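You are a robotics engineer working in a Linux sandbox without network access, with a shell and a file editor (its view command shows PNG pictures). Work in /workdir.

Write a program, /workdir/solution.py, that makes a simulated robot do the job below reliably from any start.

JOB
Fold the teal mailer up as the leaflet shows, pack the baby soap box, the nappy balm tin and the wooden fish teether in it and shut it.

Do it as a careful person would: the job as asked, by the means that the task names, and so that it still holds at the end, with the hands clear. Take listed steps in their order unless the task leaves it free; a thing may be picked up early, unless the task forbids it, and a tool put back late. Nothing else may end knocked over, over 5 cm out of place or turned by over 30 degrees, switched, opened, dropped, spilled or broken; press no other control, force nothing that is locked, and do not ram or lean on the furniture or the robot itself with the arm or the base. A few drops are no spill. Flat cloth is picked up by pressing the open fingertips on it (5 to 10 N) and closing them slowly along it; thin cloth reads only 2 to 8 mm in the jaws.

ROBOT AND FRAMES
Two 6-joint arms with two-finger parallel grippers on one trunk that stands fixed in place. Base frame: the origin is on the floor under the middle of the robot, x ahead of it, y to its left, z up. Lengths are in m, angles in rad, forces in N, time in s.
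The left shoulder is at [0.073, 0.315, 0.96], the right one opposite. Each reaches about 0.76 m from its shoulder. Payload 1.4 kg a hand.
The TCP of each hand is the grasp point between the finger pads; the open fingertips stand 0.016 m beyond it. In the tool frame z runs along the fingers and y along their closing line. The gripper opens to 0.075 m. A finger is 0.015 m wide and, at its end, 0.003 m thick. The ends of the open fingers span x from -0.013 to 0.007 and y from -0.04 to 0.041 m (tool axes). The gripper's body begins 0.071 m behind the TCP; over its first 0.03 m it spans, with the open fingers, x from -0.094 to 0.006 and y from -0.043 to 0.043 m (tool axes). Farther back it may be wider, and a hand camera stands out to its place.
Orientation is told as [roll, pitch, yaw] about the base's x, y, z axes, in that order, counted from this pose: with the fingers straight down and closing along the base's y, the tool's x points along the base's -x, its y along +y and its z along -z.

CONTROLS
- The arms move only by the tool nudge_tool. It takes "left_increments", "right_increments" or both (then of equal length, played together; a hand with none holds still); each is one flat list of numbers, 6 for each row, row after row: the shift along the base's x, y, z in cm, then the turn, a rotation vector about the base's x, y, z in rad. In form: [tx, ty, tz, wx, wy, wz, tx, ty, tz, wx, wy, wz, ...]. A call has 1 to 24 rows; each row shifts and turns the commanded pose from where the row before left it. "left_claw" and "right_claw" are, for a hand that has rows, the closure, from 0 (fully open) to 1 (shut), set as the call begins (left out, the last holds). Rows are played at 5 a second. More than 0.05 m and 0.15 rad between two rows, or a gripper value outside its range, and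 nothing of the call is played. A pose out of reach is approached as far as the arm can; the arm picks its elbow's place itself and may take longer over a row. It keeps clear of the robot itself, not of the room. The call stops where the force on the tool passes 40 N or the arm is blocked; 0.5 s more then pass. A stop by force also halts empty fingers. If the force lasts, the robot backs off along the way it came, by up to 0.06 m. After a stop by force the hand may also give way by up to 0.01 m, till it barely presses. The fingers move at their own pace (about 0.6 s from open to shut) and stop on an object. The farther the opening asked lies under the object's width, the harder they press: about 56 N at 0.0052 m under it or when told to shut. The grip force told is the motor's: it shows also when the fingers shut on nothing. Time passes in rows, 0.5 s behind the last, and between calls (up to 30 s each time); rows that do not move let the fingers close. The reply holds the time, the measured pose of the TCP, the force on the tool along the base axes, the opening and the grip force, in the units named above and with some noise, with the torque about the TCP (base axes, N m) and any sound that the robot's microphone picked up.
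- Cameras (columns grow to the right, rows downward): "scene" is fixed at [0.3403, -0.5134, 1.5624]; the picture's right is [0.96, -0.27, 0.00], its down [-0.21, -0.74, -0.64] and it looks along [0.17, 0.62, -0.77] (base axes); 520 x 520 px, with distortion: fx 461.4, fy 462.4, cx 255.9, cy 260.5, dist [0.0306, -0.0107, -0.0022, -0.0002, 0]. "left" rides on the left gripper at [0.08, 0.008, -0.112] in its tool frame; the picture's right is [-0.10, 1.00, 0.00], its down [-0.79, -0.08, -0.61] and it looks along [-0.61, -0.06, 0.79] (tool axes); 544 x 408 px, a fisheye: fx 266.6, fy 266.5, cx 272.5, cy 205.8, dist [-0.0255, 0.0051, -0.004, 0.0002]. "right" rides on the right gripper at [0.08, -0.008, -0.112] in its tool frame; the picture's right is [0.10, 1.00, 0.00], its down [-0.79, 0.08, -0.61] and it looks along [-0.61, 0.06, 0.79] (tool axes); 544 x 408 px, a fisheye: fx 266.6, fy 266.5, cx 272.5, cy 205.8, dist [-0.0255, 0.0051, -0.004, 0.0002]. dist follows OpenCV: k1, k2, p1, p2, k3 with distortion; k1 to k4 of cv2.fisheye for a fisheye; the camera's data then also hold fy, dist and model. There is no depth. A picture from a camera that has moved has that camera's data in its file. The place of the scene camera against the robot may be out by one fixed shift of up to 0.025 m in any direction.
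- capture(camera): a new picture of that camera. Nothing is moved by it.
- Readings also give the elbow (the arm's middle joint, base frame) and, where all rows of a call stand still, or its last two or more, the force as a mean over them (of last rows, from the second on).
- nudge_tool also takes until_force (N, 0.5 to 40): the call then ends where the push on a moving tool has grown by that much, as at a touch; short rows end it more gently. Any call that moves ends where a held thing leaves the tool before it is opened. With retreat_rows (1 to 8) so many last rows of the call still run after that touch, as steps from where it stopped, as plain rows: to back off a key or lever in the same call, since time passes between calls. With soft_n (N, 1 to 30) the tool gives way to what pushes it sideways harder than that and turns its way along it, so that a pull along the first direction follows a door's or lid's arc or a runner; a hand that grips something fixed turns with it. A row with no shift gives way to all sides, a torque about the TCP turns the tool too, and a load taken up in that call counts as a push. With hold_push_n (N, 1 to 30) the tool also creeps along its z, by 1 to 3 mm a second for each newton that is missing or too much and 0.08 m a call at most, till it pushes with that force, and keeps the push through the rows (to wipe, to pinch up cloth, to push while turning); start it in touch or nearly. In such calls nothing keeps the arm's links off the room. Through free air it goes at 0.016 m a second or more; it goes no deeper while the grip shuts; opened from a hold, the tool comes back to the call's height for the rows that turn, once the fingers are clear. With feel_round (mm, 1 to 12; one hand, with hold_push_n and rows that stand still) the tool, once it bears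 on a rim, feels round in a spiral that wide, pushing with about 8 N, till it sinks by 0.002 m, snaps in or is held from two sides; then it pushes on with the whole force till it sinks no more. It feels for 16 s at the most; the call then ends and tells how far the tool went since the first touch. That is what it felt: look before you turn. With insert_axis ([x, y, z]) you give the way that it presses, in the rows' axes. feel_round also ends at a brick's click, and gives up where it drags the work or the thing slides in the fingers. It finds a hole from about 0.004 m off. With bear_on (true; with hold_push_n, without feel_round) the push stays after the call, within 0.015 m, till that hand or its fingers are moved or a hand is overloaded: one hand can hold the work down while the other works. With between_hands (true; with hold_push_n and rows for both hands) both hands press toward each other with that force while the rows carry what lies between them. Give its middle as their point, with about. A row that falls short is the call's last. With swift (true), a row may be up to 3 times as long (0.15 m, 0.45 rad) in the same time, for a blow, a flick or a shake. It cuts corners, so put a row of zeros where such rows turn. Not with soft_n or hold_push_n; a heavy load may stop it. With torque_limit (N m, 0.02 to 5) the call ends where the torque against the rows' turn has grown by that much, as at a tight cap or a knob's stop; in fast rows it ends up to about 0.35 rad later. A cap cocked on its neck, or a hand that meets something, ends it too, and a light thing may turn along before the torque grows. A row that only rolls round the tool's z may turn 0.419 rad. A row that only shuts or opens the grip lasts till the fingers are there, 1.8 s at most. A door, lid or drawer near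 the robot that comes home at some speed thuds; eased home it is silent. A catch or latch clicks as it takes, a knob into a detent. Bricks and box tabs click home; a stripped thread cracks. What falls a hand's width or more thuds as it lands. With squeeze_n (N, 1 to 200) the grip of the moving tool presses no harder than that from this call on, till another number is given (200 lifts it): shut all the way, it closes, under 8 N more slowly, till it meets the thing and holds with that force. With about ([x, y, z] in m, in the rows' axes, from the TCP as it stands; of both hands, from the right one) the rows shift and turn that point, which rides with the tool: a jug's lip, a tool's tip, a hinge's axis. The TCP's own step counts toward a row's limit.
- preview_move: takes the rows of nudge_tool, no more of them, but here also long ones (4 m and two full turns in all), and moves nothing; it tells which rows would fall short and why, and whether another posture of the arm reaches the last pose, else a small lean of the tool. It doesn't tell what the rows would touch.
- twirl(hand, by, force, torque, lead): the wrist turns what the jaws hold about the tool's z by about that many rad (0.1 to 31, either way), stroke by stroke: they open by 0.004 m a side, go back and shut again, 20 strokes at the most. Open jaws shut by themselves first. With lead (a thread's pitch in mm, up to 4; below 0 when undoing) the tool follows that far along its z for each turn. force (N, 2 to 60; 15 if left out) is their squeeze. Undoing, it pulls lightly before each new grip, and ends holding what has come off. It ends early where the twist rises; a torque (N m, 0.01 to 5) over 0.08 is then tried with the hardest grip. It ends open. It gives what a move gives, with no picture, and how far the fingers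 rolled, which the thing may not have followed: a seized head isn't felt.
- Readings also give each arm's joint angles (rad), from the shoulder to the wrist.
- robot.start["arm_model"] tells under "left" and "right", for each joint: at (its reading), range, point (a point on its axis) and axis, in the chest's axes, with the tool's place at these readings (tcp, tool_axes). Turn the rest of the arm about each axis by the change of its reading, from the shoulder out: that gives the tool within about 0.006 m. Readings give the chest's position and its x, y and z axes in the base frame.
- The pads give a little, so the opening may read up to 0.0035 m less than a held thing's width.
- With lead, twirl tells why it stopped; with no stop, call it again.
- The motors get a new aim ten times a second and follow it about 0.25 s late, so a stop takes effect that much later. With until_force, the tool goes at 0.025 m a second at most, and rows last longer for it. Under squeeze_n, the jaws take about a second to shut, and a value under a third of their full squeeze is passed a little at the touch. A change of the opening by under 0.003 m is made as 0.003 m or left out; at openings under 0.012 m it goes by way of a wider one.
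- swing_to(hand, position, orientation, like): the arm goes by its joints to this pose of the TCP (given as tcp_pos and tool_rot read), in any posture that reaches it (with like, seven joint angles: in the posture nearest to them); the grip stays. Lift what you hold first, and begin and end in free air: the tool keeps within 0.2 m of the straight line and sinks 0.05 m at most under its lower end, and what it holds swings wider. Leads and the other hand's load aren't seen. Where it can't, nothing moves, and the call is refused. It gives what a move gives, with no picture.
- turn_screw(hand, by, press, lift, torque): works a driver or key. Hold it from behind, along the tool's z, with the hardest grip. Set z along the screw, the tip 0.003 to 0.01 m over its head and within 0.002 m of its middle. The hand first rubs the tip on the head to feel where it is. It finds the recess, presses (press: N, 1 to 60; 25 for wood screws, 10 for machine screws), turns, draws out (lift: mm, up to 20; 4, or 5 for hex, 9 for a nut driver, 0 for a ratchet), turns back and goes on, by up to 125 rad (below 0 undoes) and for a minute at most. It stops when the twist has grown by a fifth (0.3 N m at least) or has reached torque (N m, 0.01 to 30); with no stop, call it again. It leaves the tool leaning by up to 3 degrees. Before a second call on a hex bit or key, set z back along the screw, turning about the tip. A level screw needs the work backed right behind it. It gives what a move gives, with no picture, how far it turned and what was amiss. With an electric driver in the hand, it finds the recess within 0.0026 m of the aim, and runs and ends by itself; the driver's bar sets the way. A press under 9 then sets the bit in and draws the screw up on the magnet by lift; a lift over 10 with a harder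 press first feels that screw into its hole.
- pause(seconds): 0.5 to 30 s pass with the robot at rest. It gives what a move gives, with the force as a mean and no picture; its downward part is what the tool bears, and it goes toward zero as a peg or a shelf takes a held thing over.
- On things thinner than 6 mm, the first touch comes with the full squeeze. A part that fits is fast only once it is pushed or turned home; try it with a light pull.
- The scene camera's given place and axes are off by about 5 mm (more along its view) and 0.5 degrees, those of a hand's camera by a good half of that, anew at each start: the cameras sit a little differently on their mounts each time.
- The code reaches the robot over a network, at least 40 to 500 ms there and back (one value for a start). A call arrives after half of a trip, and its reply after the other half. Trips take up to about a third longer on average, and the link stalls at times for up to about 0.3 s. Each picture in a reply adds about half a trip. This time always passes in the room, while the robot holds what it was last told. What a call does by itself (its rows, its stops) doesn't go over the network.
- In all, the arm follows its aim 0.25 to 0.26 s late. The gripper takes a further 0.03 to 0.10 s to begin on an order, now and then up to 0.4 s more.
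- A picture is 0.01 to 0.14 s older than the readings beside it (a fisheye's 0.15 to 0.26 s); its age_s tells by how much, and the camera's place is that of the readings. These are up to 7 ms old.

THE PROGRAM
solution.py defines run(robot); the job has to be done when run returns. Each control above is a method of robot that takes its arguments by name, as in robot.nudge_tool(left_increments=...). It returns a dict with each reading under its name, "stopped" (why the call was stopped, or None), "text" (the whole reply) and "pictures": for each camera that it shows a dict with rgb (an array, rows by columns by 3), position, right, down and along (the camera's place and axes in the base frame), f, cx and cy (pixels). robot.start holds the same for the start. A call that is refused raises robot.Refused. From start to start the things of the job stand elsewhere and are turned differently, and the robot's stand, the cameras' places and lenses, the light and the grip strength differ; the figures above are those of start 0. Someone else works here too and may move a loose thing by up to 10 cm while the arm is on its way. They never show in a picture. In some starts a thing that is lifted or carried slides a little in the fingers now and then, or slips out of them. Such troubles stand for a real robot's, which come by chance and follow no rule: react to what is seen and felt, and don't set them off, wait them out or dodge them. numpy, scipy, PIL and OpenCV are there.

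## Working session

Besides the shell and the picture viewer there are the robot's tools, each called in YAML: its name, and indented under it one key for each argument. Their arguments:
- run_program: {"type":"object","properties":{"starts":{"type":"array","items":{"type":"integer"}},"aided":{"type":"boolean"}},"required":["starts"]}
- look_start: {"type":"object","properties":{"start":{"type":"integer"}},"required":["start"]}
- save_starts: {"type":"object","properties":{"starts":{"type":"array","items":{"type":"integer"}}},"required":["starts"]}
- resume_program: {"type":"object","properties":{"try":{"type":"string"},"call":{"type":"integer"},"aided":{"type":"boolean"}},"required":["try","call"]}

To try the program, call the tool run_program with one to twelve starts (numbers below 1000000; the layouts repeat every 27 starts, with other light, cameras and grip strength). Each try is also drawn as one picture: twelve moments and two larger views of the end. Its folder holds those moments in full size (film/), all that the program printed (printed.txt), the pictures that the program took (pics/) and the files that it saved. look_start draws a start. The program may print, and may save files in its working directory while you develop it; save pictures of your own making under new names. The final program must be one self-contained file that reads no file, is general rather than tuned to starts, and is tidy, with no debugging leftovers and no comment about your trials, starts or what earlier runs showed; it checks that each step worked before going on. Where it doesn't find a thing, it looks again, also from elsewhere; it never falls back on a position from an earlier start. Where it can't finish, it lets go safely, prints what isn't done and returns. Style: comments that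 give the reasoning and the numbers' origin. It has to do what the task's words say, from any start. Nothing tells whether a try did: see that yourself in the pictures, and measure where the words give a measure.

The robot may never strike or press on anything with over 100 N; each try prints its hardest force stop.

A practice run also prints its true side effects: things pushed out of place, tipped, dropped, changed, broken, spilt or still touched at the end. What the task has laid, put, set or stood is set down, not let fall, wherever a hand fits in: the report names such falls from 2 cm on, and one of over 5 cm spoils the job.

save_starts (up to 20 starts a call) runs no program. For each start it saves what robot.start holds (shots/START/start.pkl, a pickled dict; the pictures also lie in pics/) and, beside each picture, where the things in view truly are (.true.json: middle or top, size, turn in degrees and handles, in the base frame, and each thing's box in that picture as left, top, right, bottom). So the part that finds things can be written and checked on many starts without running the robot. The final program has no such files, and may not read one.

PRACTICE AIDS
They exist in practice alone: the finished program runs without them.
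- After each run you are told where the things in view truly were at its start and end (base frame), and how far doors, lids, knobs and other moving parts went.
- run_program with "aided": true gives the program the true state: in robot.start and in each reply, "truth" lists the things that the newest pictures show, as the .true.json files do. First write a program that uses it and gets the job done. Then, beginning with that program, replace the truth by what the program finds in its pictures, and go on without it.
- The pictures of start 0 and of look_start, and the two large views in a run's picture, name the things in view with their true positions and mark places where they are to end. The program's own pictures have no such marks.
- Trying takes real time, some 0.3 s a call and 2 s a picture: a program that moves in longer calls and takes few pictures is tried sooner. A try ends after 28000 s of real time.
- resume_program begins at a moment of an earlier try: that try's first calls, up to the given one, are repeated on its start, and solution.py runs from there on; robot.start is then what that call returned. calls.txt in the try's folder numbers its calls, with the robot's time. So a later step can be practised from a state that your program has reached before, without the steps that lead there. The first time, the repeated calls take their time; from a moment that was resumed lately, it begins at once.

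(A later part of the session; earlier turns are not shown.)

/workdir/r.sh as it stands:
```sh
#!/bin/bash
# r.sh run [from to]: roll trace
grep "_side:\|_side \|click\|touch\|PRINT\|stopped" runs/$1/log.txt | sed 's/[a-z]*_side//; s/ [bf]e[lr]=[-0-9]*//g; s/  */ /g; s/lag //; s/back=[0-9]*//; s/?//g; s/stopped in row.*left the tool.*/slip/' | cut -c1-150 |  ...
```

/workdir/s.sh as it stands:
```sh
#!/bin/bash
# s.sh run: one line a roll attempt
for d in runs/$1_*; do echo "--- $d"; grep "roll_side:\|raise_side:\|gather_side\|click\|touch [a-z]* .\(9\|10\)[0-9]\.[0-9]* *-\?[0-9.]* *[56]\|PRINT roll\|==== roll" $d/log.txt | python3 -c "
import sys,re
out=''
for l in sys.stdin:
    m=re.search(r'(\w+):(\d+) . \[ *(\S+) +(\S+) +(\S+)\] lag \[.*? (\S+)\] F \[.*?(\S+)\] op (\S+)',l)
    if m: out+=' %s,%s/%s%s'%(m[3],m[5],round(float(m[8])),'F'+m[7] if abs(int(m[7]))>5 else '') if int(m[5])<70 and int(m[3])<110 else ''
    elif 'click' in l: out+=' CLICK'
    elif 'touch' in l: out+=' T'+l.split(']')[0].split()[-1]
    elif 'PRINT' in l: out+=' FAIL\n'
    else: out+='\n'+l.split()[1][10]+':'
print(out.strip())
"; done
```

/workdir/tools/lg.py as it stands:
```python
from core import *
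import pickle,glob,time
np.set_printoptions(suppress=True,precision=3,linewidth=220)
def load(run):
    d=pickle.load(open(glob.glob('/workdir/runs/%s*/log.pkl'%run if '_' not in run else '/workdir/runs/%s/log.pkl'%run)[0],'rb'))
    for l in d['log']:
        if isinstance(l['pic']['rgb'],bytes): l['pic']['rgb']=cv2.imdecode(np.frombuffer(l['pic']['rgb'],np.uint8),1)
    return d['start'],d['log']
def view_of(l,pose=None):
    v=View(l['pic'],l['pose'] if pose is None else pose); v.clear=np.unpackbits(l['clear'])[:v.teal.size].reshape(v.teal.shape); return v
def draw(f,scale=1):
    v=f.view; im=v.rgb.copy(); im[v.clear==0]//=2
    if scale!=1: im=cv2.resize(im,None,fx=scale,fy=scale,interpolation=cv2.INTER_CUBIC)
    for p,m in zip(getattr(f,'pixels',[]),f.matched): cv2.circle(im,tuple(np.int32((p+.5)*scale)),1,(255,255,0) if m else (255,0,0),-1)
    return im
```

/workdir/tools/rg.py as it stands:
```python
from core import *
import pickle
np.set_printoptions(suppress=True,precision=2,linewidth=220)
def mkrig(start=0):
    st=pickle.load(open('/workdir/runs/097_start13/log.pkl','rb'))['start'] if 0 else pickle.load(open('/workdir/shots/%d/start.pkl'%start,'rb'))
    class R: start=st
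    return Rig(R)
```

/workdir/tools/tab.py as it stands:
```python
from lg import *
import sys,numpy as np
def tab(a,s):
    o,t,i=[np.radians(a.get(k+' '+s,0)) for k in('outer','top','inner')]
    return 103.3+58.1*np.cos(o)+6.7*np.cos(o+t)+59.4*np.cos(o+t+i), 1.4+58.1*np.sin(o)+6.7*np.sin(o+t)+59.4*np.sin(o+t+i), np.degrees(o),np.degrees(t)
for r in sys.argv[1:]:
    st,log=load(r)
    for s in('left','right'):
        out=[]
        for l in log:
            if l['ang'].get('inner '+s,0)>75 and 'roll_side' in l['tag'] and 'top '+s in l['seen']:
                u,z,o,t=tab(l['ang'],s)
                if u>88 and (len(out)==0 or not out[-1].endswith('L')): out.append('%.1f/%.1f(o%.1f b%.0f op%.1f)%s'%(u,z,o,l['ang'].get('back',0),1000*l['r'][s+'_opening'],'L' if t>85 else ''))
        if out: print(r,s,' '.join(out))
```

resume_program:
  try: "109_start5"
  call: 256
  aided: true

```text
start 5: the program ran to its end; ended at 478 s after 64 calls; force stops 0; side effects: gift mailer front is still touched; picture: runs/110_start5/film.png
truly, at the start (base frame, m): teal mailer middle [0.35, 0.091, 0.741], turned -97.0 degrees; baby soap box middle [0.483, 0.306, 0.749], turned -83.0 degrees; teal mailer inside top [0.354, 0.091, 0.743], turned -97.0 degrees; nappy balm tin middle [0.387, 0.392, 0.749], turned -67.0 degrees; wooden fish teether middle [0.468, -0.344, 0.749], turned -24.0 degrees; teal mailer left front ear middle [0.284, 0.224, 0.741], turned to -0.0 degrees (shut 90.0, open 0.0); teal mailer left outer wall middle [0.367, 0.223, 0.741], turned to -0.0 degrees (shut 90.0, open 0.0); teal mailer left wall top middle [0.371, 0.255, 0.741], turned to 0.0 degrees (shut 90.0, open 0.0); teal mailer left inner wall middle [0.375, 0.286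, 0.741], turned to 0.0 degrees (shut 90.0, open 0.0); teal mailer right front ear middle [0.253, -0.021, 0.741], turned to -0.0 degrees (shut 90.0, open 0.0); teal mailer right wall top middle [0.329, -0.072, 0.741], turned to 0.0 degrees (shut 90.0, open 0.0); teal mailer right outer wall middle [0.333, -0.04, 0.741], turned to 0.0 degrees (shut 90.0, open 0.0); teal mailer right inner wall middle [0.325, -0.104, 0.741], turned to 0.0 degrees (shut 90.0, open 0.0); teal mailer left back ear middle [0.446, 0.204, 0.741], turned to 0.0 degrees (shut 90.0, open 0.0); teal mailer front wall middle [0.268, 0.102, 0.741], turned to -0.0 degrees (shut 90.0, open 0.0); teal mailer right back ear middle [0.415, -0.042, 0.741], turned to 0.0 degrees (shut 90.0, open 0.0)
truly, at the end (base frame, m): teal mailer middle [0.41, -0.009, 0.742], turned -91.0 degrees; baby soap box middle [0.562, 0.308, 0.749], turned 0.0 degrees; teal mailer inside top [0.414, -0.009, 0.743], turned -91.0 degrees; nappy balm tin middle [0.387, 0.392, 0.749], turned -67.0 degrees; wooden fish teether middle [0.544, -0.31, 0.749], turned 0.0 degrees; teal mailer front wall middle [0.356, -0.008, 0.77], turned to 90.2 degrees (shut 90.0, open 0.0); teal mailer right front ear middle [0.354, -0.131, 0.769], turned to 0.0 degrees (shut 90.0, open 0.0); teal mailer right outer wall middle [0.408, -0.141, 0.742], turned to 0.8 degrees (shut 90.0, open 0.0); teal mailer back wall middle [0.465, -0.009, 0.771], turned to 87.9 degrees (shut 90.0, open 0.0); teal mailer right wall top middle [0.408, -0.173, 0.742], turned to 0.1 degrees (shut 90.0, open 0.0); teal mailer right back ear middle [0.471, -0.132, 0.769], turned to -18.5 degrees (shut 90.0, open 0.0); teal mailer left wall top middle [0.411, 0.092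, 0.799], turned to 92.7 degrees (shut 90.0, open 0.0); teal mailer lid middle [0.492, -0.01, 0.845], turned to -27.8 degrees (shut 90.0, open 0.0); teal mailer right lid wing middle [0.486, -0.122, 0.848], turned to 14.3 degrees (shut 90.0, open 0.0); teal mailer left inner wall middle [0.411, 0.088, 0.771], turned to 86.6 degrees (shut 90.0, open 0.0); teal mailer right inner wall middle [0.407, -0.205, 0.743], turned to 0.0 degrees (shut 90.0, open 0.0)
truly, parts that move: teal mailer left front ear turns from 90 (shut) to 0 (open) degrees: -0 at the start, -0 to 161.2 on the way, 89.5 at the end; teal mailer left outer wall turns from 90 (shut) to 0 (open) degrees: -0 at the start, -0 to 90.4 on the way, 89.5 at the end; teal mailer left wall top turns from 90 (shut) to 0 (open) degrees: 0 at the start, 0 to 94 on the way, 92.7 at the end; teal mailer left inner wall turns from 90 (shut) to 0 (open) degrees: 0 at the start, 0 to 111.4 on the way, 86.6 at the end; teal mailer right front ear turns from 90 (shut) to 0 (open) degrees: -0 at the start, -0 to -0 on the way, 0 at the end; teal mailer right wall top turns from 90 (shut) to 0 (open) degrees: 0 at the start, 0 to 0.1 on the way, 0.1 at the end; teal mailer right outer wall turns from 90 (shut) to 0 (open) degrees: 0 at the start, 0 to 2.7 on the way, 0.8 at the end; teal mailer right inner wall turns from 90 (shut) to 0 (open) degrees: 0 at the start, 0 to 0 on the way, 0 at the end
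ok 320
```

```bash
cd /workdir && ./s.sh 110; ./r.sh 110_start5 14; cd tools; python3 tab.py 110_start5
```

```text
--- runs/110_start5
l: 53,38/2F6 56,35/2F25 84,68/22 86,66/68 86,50/68 84,52/48 94,57/31 92,14/31 95,16/23 99,17/13 101,18/9 CLICK 101,14/10F12 102,14/26 T65.1
 #285 :1490 l [84 -7 52] [ 3 -3 -2] F [-2 4 1] op 47.9 ol=90 tl=74 il=30  box(-2 -2 0.1)
 ! 286 slip
 #288 :1490 l [94 -9 57] [ 0 -1 0] F [ 1 -2 0] op 31.1 ol=88 tl=73 il=27  box(-2 -2 -0.0)
 #290 :1491 l [ 92 -11 14] [-1 1 0] F [ 1 -1 3] op 31.1 ol=89 tl=90 il=66  box(-3 -2 -0.1)
 ! 291 slip
 #293 :1494 l [ 95 -10 16] [-2 0 1] F [-1 3 -1] op 22.9 ol=89 tl=74 il=92  box(-3 -1 -0.1)
 #295 :1495 l [ 99 -10 17] [-2 0 3] F [ 0 3 -4] op 13.4 ol=90 tl=70 il=106  box(-3 -1 -0.1)
 #297 :1500 l [101 -11 18] [-3 1 2] F [-1 3 0] op 9.0 ol=90 tl=69 il=111  box(-3 -1 -0.1)
 ! 298 heard: click, click
 #299 :1501 l [101 -10 14] [ 0 -1 3] F [ 0 2 12] op 9.5 ol=90 tl=80 il=101  box(-3 -1 -0.1)
 #303 :1504 l [102 -10 14] [0 1 1] F [ 0 1 -1] op 26.2 ol=90 tl=79 il=100  box(-3 -1 -0.1)
 #305 :1505 l [99 -9 77] [ 3 -1 3] F [ 1 0 -2] op 26.2 ol=90 tl=79 il=100  box(-3 -1 -0.1)
 #307 :1507 l [99 -6 76] [ 0 1 -1] F [ 3 -4 0] op 0.0 ol=90 tl=79 il=100  box(-3 -1 -0.1)
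#313 touch left [96.7 -1.4 65.1] F [-1. 1. 20.]
 #315 :1511 l [97 -2 93] [0 0 2] F [ 0 1 -1] op 0.0 ol=90 tl=93 il=87  box(-3 -1 -0.3)
#318 look left 153/173 err (0 3 -0.1) moved (-3 2 -0.0) back 87/88 lid -28/-28 ol 89/90 tl 90/93 il 90/87 | off: 
PRINT ok 320
110_start5 left 92.0/2.7(o90.0 b84 op13.4) 97.1/2.5(o90.3 b84 op9.0) 97.1/1.3(o90.3 b84 op9.5) 95.9/1.4(o89.6 b88 op26.2) 95.9/1.4(o89.6 b88 op26.2) 95.9/1.4(o89.6 b88 op0.0) 95.9/-0.1(o89.5 b88 op0.0)L
```

```bash
cd /workdir && for s in 19 22; do sed -n '/==== lower_lid/,$p' runs/108_start$s/log.txt | cut -c1-170 | sed 's/  */ /g; s/wr=[0-9]* //; s/wl=[0-9]* //; s/_lid//'; done; cat tools/mg.py | head -50
```

```text
==== lower at call 662, t=945, real 764
 #663 lower:1708 r [155 93 181] lag [0 3 1] F [ 0 -6 -1] op 0.0 
 #664 lower:1709 r [ 25 92 141] lag [0 4 1] F [ 2 -6 -1] op 0.0 
 #665 lower:1712 r [ 24 57 151] lag [ 1 -5 0] F [-1 5 1] op 0.0 
 #666 lower:1712 r [ 25 33 148] lag [ 0 -5 -1] F [-1 6 1] op 0.0 
 #667 lower:1712 r [ 23 10 137] lag [ 2 -3 0] F [-1 6 1] op 0.0 
 #668 lower:1712 r [ 23 -8 124] lag [ 2 -5 -2] F [-1 5 2] op 0.0 
 #669 lower:1712 r [ 23 -26 103] lag [ 2 -1 -1] F [-1 5 1] op 0.0 
 #670 lower:1712 r [ 25 -37 81] lag [ 0 2 -1] F [1 2 3] op 0.0 
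 #671 lower:1713 r [ 24 28 146] lag [1 0 1] F [ 1 -3 0] op 0.0 
 #672 lower:1714 r [ 24 29 182] lag [ 1 -1 3] F [ 0 0 -2] op 0.0 
==== shut at call 673, t=966, real 781
#676 look shut right 308/343 err (-1 4 -0.3) moved (1 -1 -0.5) back 92/91 lid 37/39 tuck 67/66 wr 87/87 wl 89/88 | off: 
 #679 shut:1723 r [ 26 -11 182] lag [-1 1 -1] F [ 1 -2 0] op 74.9 lid=39 tuck=66 box(1 -4 0.4)
 #681 shut:1724 r [ 25 -10 138] lag [ 0 0 -2] F [0 1 0] op 74.9 lid=39 tuck=66 box(1 -4 0.4)
 #683 shut:1729 r [ 25 -20 110] lag [0 4 2] F [-1 1 2] op 70.2 lid=52 tuck=77 box(1 -4 0.4)
 #685 shut:1729 r [ 27 -19 104] lag [-2 7 2] F [-1 1 1] op 62.4 lid=55 tuck=91 box(1 -3 0.5)
 #687 shut:1729 r [ 27 -15 99] lag [-2 9 4] F [-2 0 2] op 54.6 lid=57 tuck=107 box(1 -2 1.0)
 #689 shut:1729 r [ 27 -12 97] lag [-2 9 5] F [-1 0 1] op 43.7 lid=59 tuck=115 box(-0 2 3.5)
 #691 shut:1730 r [ 26 -11 94] lag [-1 8 5] F [ 0 -1 1] op 35.1 lid=60 tuck=114 box(-2 8 6.5)
 #693 shut:1731 r [ 26 -12 93] lag [-1 7 4] F [-1 0 2] op 28.3 lid=62 tuck=124 box(-2 8 6.5)
#695 look shut right 94/120 err (1 1 -0.3) moved (-2 9 5.8) back 90/91? lid 46/62 tuck 135/123 wr 88/88 wl 90/89 | off: 
 #698 shut:1734 r [ 25 -22 65] lag [0 8 9] F [ 0 -4 5] op 28.6 lid=81 tuck=123 box(-2 5 4.3)
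 #700 shut:1736 r [ 25 -23 69] lag [0 3 5] F [-1 0 -1] op 35.4 lid=75 tuck=115 box(-2 5 4.3)
 #702 shut:1736 r [ 26 -27 73] lag [-1 1 3] F [2 0 1] op 44.2 lid=72 tuck=102 box(-2 5 4.3)
 #704 shut:1737 r [ 27 -42 79] lag [-2 2 2] F [ 2 -3 1] op 52.3 lid=72 tuck=102 box(-2 5 4.3)
 #706 shut:1738 r [ 25 -44 84] lag [ 0 -2 0] F [ 1 -3 2] op 60.3 lid=72 tuck=102 box(-2 5 4.3)
 #708 shut:1739 r [ 24 -49 63] lag [ 1 -4 1] F [ 2 -2 4] op 60.3 lid=87 tuck=92 box(-2 5 4.3)
 #710 shut:1740 r [ 25 -46 60] lag [ 0 -7 4] F [-2 4 4] op 60.3 lid=91 tuck=88 box(-2 5 4.3)
 #712 shut:1741 r [ 24 -52 126] lag [ 1 -1 4] F [ 0 1 -1] op 60.3 lid=91 tuck=88 box(-2 5 3.9)
 #714 shut:1742 l [107 -23 122] lag [0 1 3] F [ 0 0 -2] op 0.0 lid=91 tuck=88 box(-8 2 4.3)
#717 look shut right 275/343 err (0 4 -0.3) moved (-9 6 4.4) lid 99/91 | off: 
 #720 shut:1746 l [100 -21 127] lag [0 0 3] F [ 1 0 -1] op 0.0 lid=91 tuck=88 box(-0 -4 0.3)
 #722 shut:1746 l [339 -17 201] lag [ 1 0 -1] F [ 0 1 -1] op 0.0 wl=88? lid=91 tuck=88 box(-0 -4 0.3)
 #724 shut:1746 r [ 311 -126 199] lag [-1 -2 1] F [1 3 1] op 60.3 lid=91 tuck=88 box(-0 -3 0.3)
PRINT ok 724
==== lower at call 673, t=1217, real 843
 #674 lower:1708 r [156 84 186] lag [-1 2 0] F [-1 -7 -1] op 0.0 
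 #675 lower:1709 r [ 24 86 147] lag [ 1 0 -1] F [-1 3 1] op 0.0 
 #676 lower:1712 r [ 25 56 150] lag [ 0 -4 1] F [-1 5 0] op 0.0 
 #677 lower:1712 r [ 25 33 147] lag [ 0 -5 0] F [-1 5 0] op 0.0 
 #678 lower:1712 r [ 24 11 139] lag [ 1 -5 -2] F [0 6 2] op 0.0 
 #679 lower:1712 r [ 23 -8 123] lag [ 2 -5 -1] F [ 1 -1 1] op 0.0 
 #680 lower:1712 r [ 21 -23 105] lag [ 4 -4 -2] F [-3 6 1] op 0.0 
 #681 lower:1712 r [ 24 -37 81] lag [ 1 2 -2] F [0 0 2] op 0.0 
 #682 lower:1713 r [ 26 27 147] lag [-1 1 0] F [ 3 -4 -1] op 0.0 
 #683 lower:1714 r [ 26 28 183] lag [-1 -1 2] F [-1 0 -1] op 0.0 
==== shut at call 684, t=1242, real 860
#687 look shut right 297/353 err (-1 3 -0.3) moved (2 -5 -2.9) back 90/91 lid 37/40 tuck 73/67 wr 86/87 wl 88/88 | off: 
 #690 shut:1723 r [ 27 -9 178] lag [-2 1 -1] F [ 1 -3 -1] op 75.0 tuck=67 lid=40 box(1 -3 0.3)
 #692 shut:1724 r [ 26 -9 134] lag [-1 0 -1] F [-1 1 2] op 75.0 tuck=67 lid=40 box(1 -3 0.3)
 #694 shut:1729 r [ 26 -20 111] lag [-1 4 1] F [-1 2 1] op 70.1 tuck=76 lid=53 box(1 -3 0.3)
 #696 shut:1729 r [ 28 -18 104] lag [-3 7 2] F [0 0 1] op 62.1 tuck=91 lid=55 box(1 -3 0.6)
 #698 shut:1729 r [ 28 -15 99] lag [-3 8 4] F [ 0 -2 1] op 54.5 tuck=108 lid=57 box(1 -1 1.5)
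 #700 shut:1729 r [ 28 -10 99] lag [-3 7 3] F [-2 0 2] op 44.7 tuck=110 lid=59 box(-2 7 5.9)
 #702 shut:1730 r [ 28 -10 95] lag [-3 7 4] F [-1 0 1] op 34.8 tuck=110 lid=60 box(-4 11 8.1)
 #704 shut:1731 r [ 28 -11 93] lag [-3 6 4] F [ 0 -1 1] op 28.2 tuck=119 lid=62 box(-4 11 8.1)
#706 look shut right 156/180 err (0 1 0.1) moved (-3 12 7.9) back 90/91? lid 65/62 tuck 135/118 wr 88/88 wl 88/89 | off: 
 ! 708 stopped in row 7 (right hand): the held thing left the tool; the commanded pose is now the measured one
 #710 shut:1734 r [ 26 -21 69] lag [-1 6 6] F [ 3 -6 9] op 27.6 tuck=116 lid=80 box(-3 11 5.9)
 #712 shut:1736 r [ 25 -22 68] lag [0 2 6] F [0 0 1] op 34.5 tuck=107 lid=80 box(-3 11 5.9)
 #714 shut:1736 r [ 25 -27 71] lag [0 1 5] F [1 0 2] op 44.3 tuck=98 lid=78 box(-1 7 3.9)
 #716 shut:1737 r [ 25 -46 75] lag [0 6 6] F [ 1 -2 0] op 52.4 tuck=98 lid=77 box(1 1 0.9)
 #718 shut:1738 r [ 24 -48 80] lag [1 2 4] F [ 1 -3 1] op 60.5 tuck=98 lid=77 box(1 1 0.9)
 #720 shut:1739 r [ 23 -53 60] lag [2 0 4] F [0 1 4] op 60.5 tuck=89 lid=91 box(1 1 0.9)
 #722 shut:1740 r [ 23 -52 59] lag [ 2 -1 4] F [ 1 -1 11] op 60.3 tuck=88 lid=91 box(1 1 0.9)
 #724 shut:1741 r [ 24 -56 123] lag [1 3 7] F [-1 0 -2] op 60.5 tuck=88 lid=91 box(1 1 0.7)
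 #726 shut:1742 l [107 -27 119] lag [1 2 4] F [-1 2 -1] op 0.0 tuck=88 lid=91 box(-9 -3 1.9)
#729 look shut right 292/346 err (-0 2 -0.4) moved (-9 -1 1.2) lid 99/91 | off: 
 #732 shut:1746 l [ 98 -23 126] lag [1 2 4] F [-1 0 -1] op 0.0 tuck=88 lid=91 box(0 -2 0.4)
 #734 shut:1746 l [328 -13 198] lag [3 2 2] F [0 3 1] op 0.0 tuck=88 lid=91 box(0 -2 0.4)
 #736 shut:1746 r [ 323 -105 197] lag [1 2 3] F [-1 3 1] op 60.5 tuck=88 lid=91 box(0 -2 0.4)
PRINT ok 736
# margins of all poses, offline
import core,traceback,sys
from rg import *
rec={}
_order=Hand.order
def order(s,M,push):
    f=[f for f in traceback.extract_stack() if f.name not in('order','plan','move','travel','fly','follow','rise','touch','press_on','withdraw','look','rest','<listcomp>','grip','relax','hold_side')][-1]
    q,m=s.arm.solve(inverse(s.arm.stand())@M); m2=s.margin(s.to_own(M)); k=(f.name,f.lineno,s.name[0])
    if m2<rec.get(k,(9,))[0]: rec[k]=(m2,m,int(np.argmin(np.minimum(q-s.arm.limits[:,0],s.arm.limits[:,1]-q))),s.to_own(M)[:3,3].round())
    return M
Hand.order=order
Hand.place=lambda s: s.aim if hasattr(s,'aim') else s.arm.truly(s.joints())
Hand.load=lambda s: np.zeros(3)
Hand.touch=lambda s,M,p: (s.move(shift(M,0,0,5),M),M)[1]
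Hand.opening=lambda s: 2.5 if s.jaws==0 else s.jaws
def play(s,paths,jaws,**o):
    s.heard='click'
    for h,j in jaws.items():
        if j is not None: h.jaws=j
Rig.play=play
class F:
    score=0; error=np.eye(4)
    def __init__(s,v=None,box=None,*a): s.box=box
    def good(s,x): return True
    def support(s,n): return 30,30
def look(rig,hand,spreads,M=OVERVIEW,slide=8):
    if M is not None: hand.fly(M)
    return F()
core.look=look; core.Fit=F; Rig.view=lambda s,h: None
steps=STEPS[2:] if len(sys.argv)<3 else [s for s in STEPS if s[1].__name__ in sys.argv[2:]]
for x,y,yaw in ((418,0,-90),(405,15,-87),(405,-15,-93),(432,15,-93),(432,-15,-87)):
    rig=mkrig(); rig.angles={'front':89,'back':89,'lid':-28,'tuck':0,'wing right':12}
    for h in rig.hands: h.rest()
    for _,f,*a in steps:
        if f.__name__=='pack': continue
        rig.box=on_table(x-(25 if f.__name__ in('lift_wing','raise_back','raise_front') else 0),y,yaw)
        try: f(rig,*[getattr(rig,n) for n in a])
        except Failed as e: print(f.__name__,e)
for k,v in rec.items():
    if v[0]<float(sys.argv[1]): print(k,'%.2f %.2f j%d'%v[:3],v[3])
```

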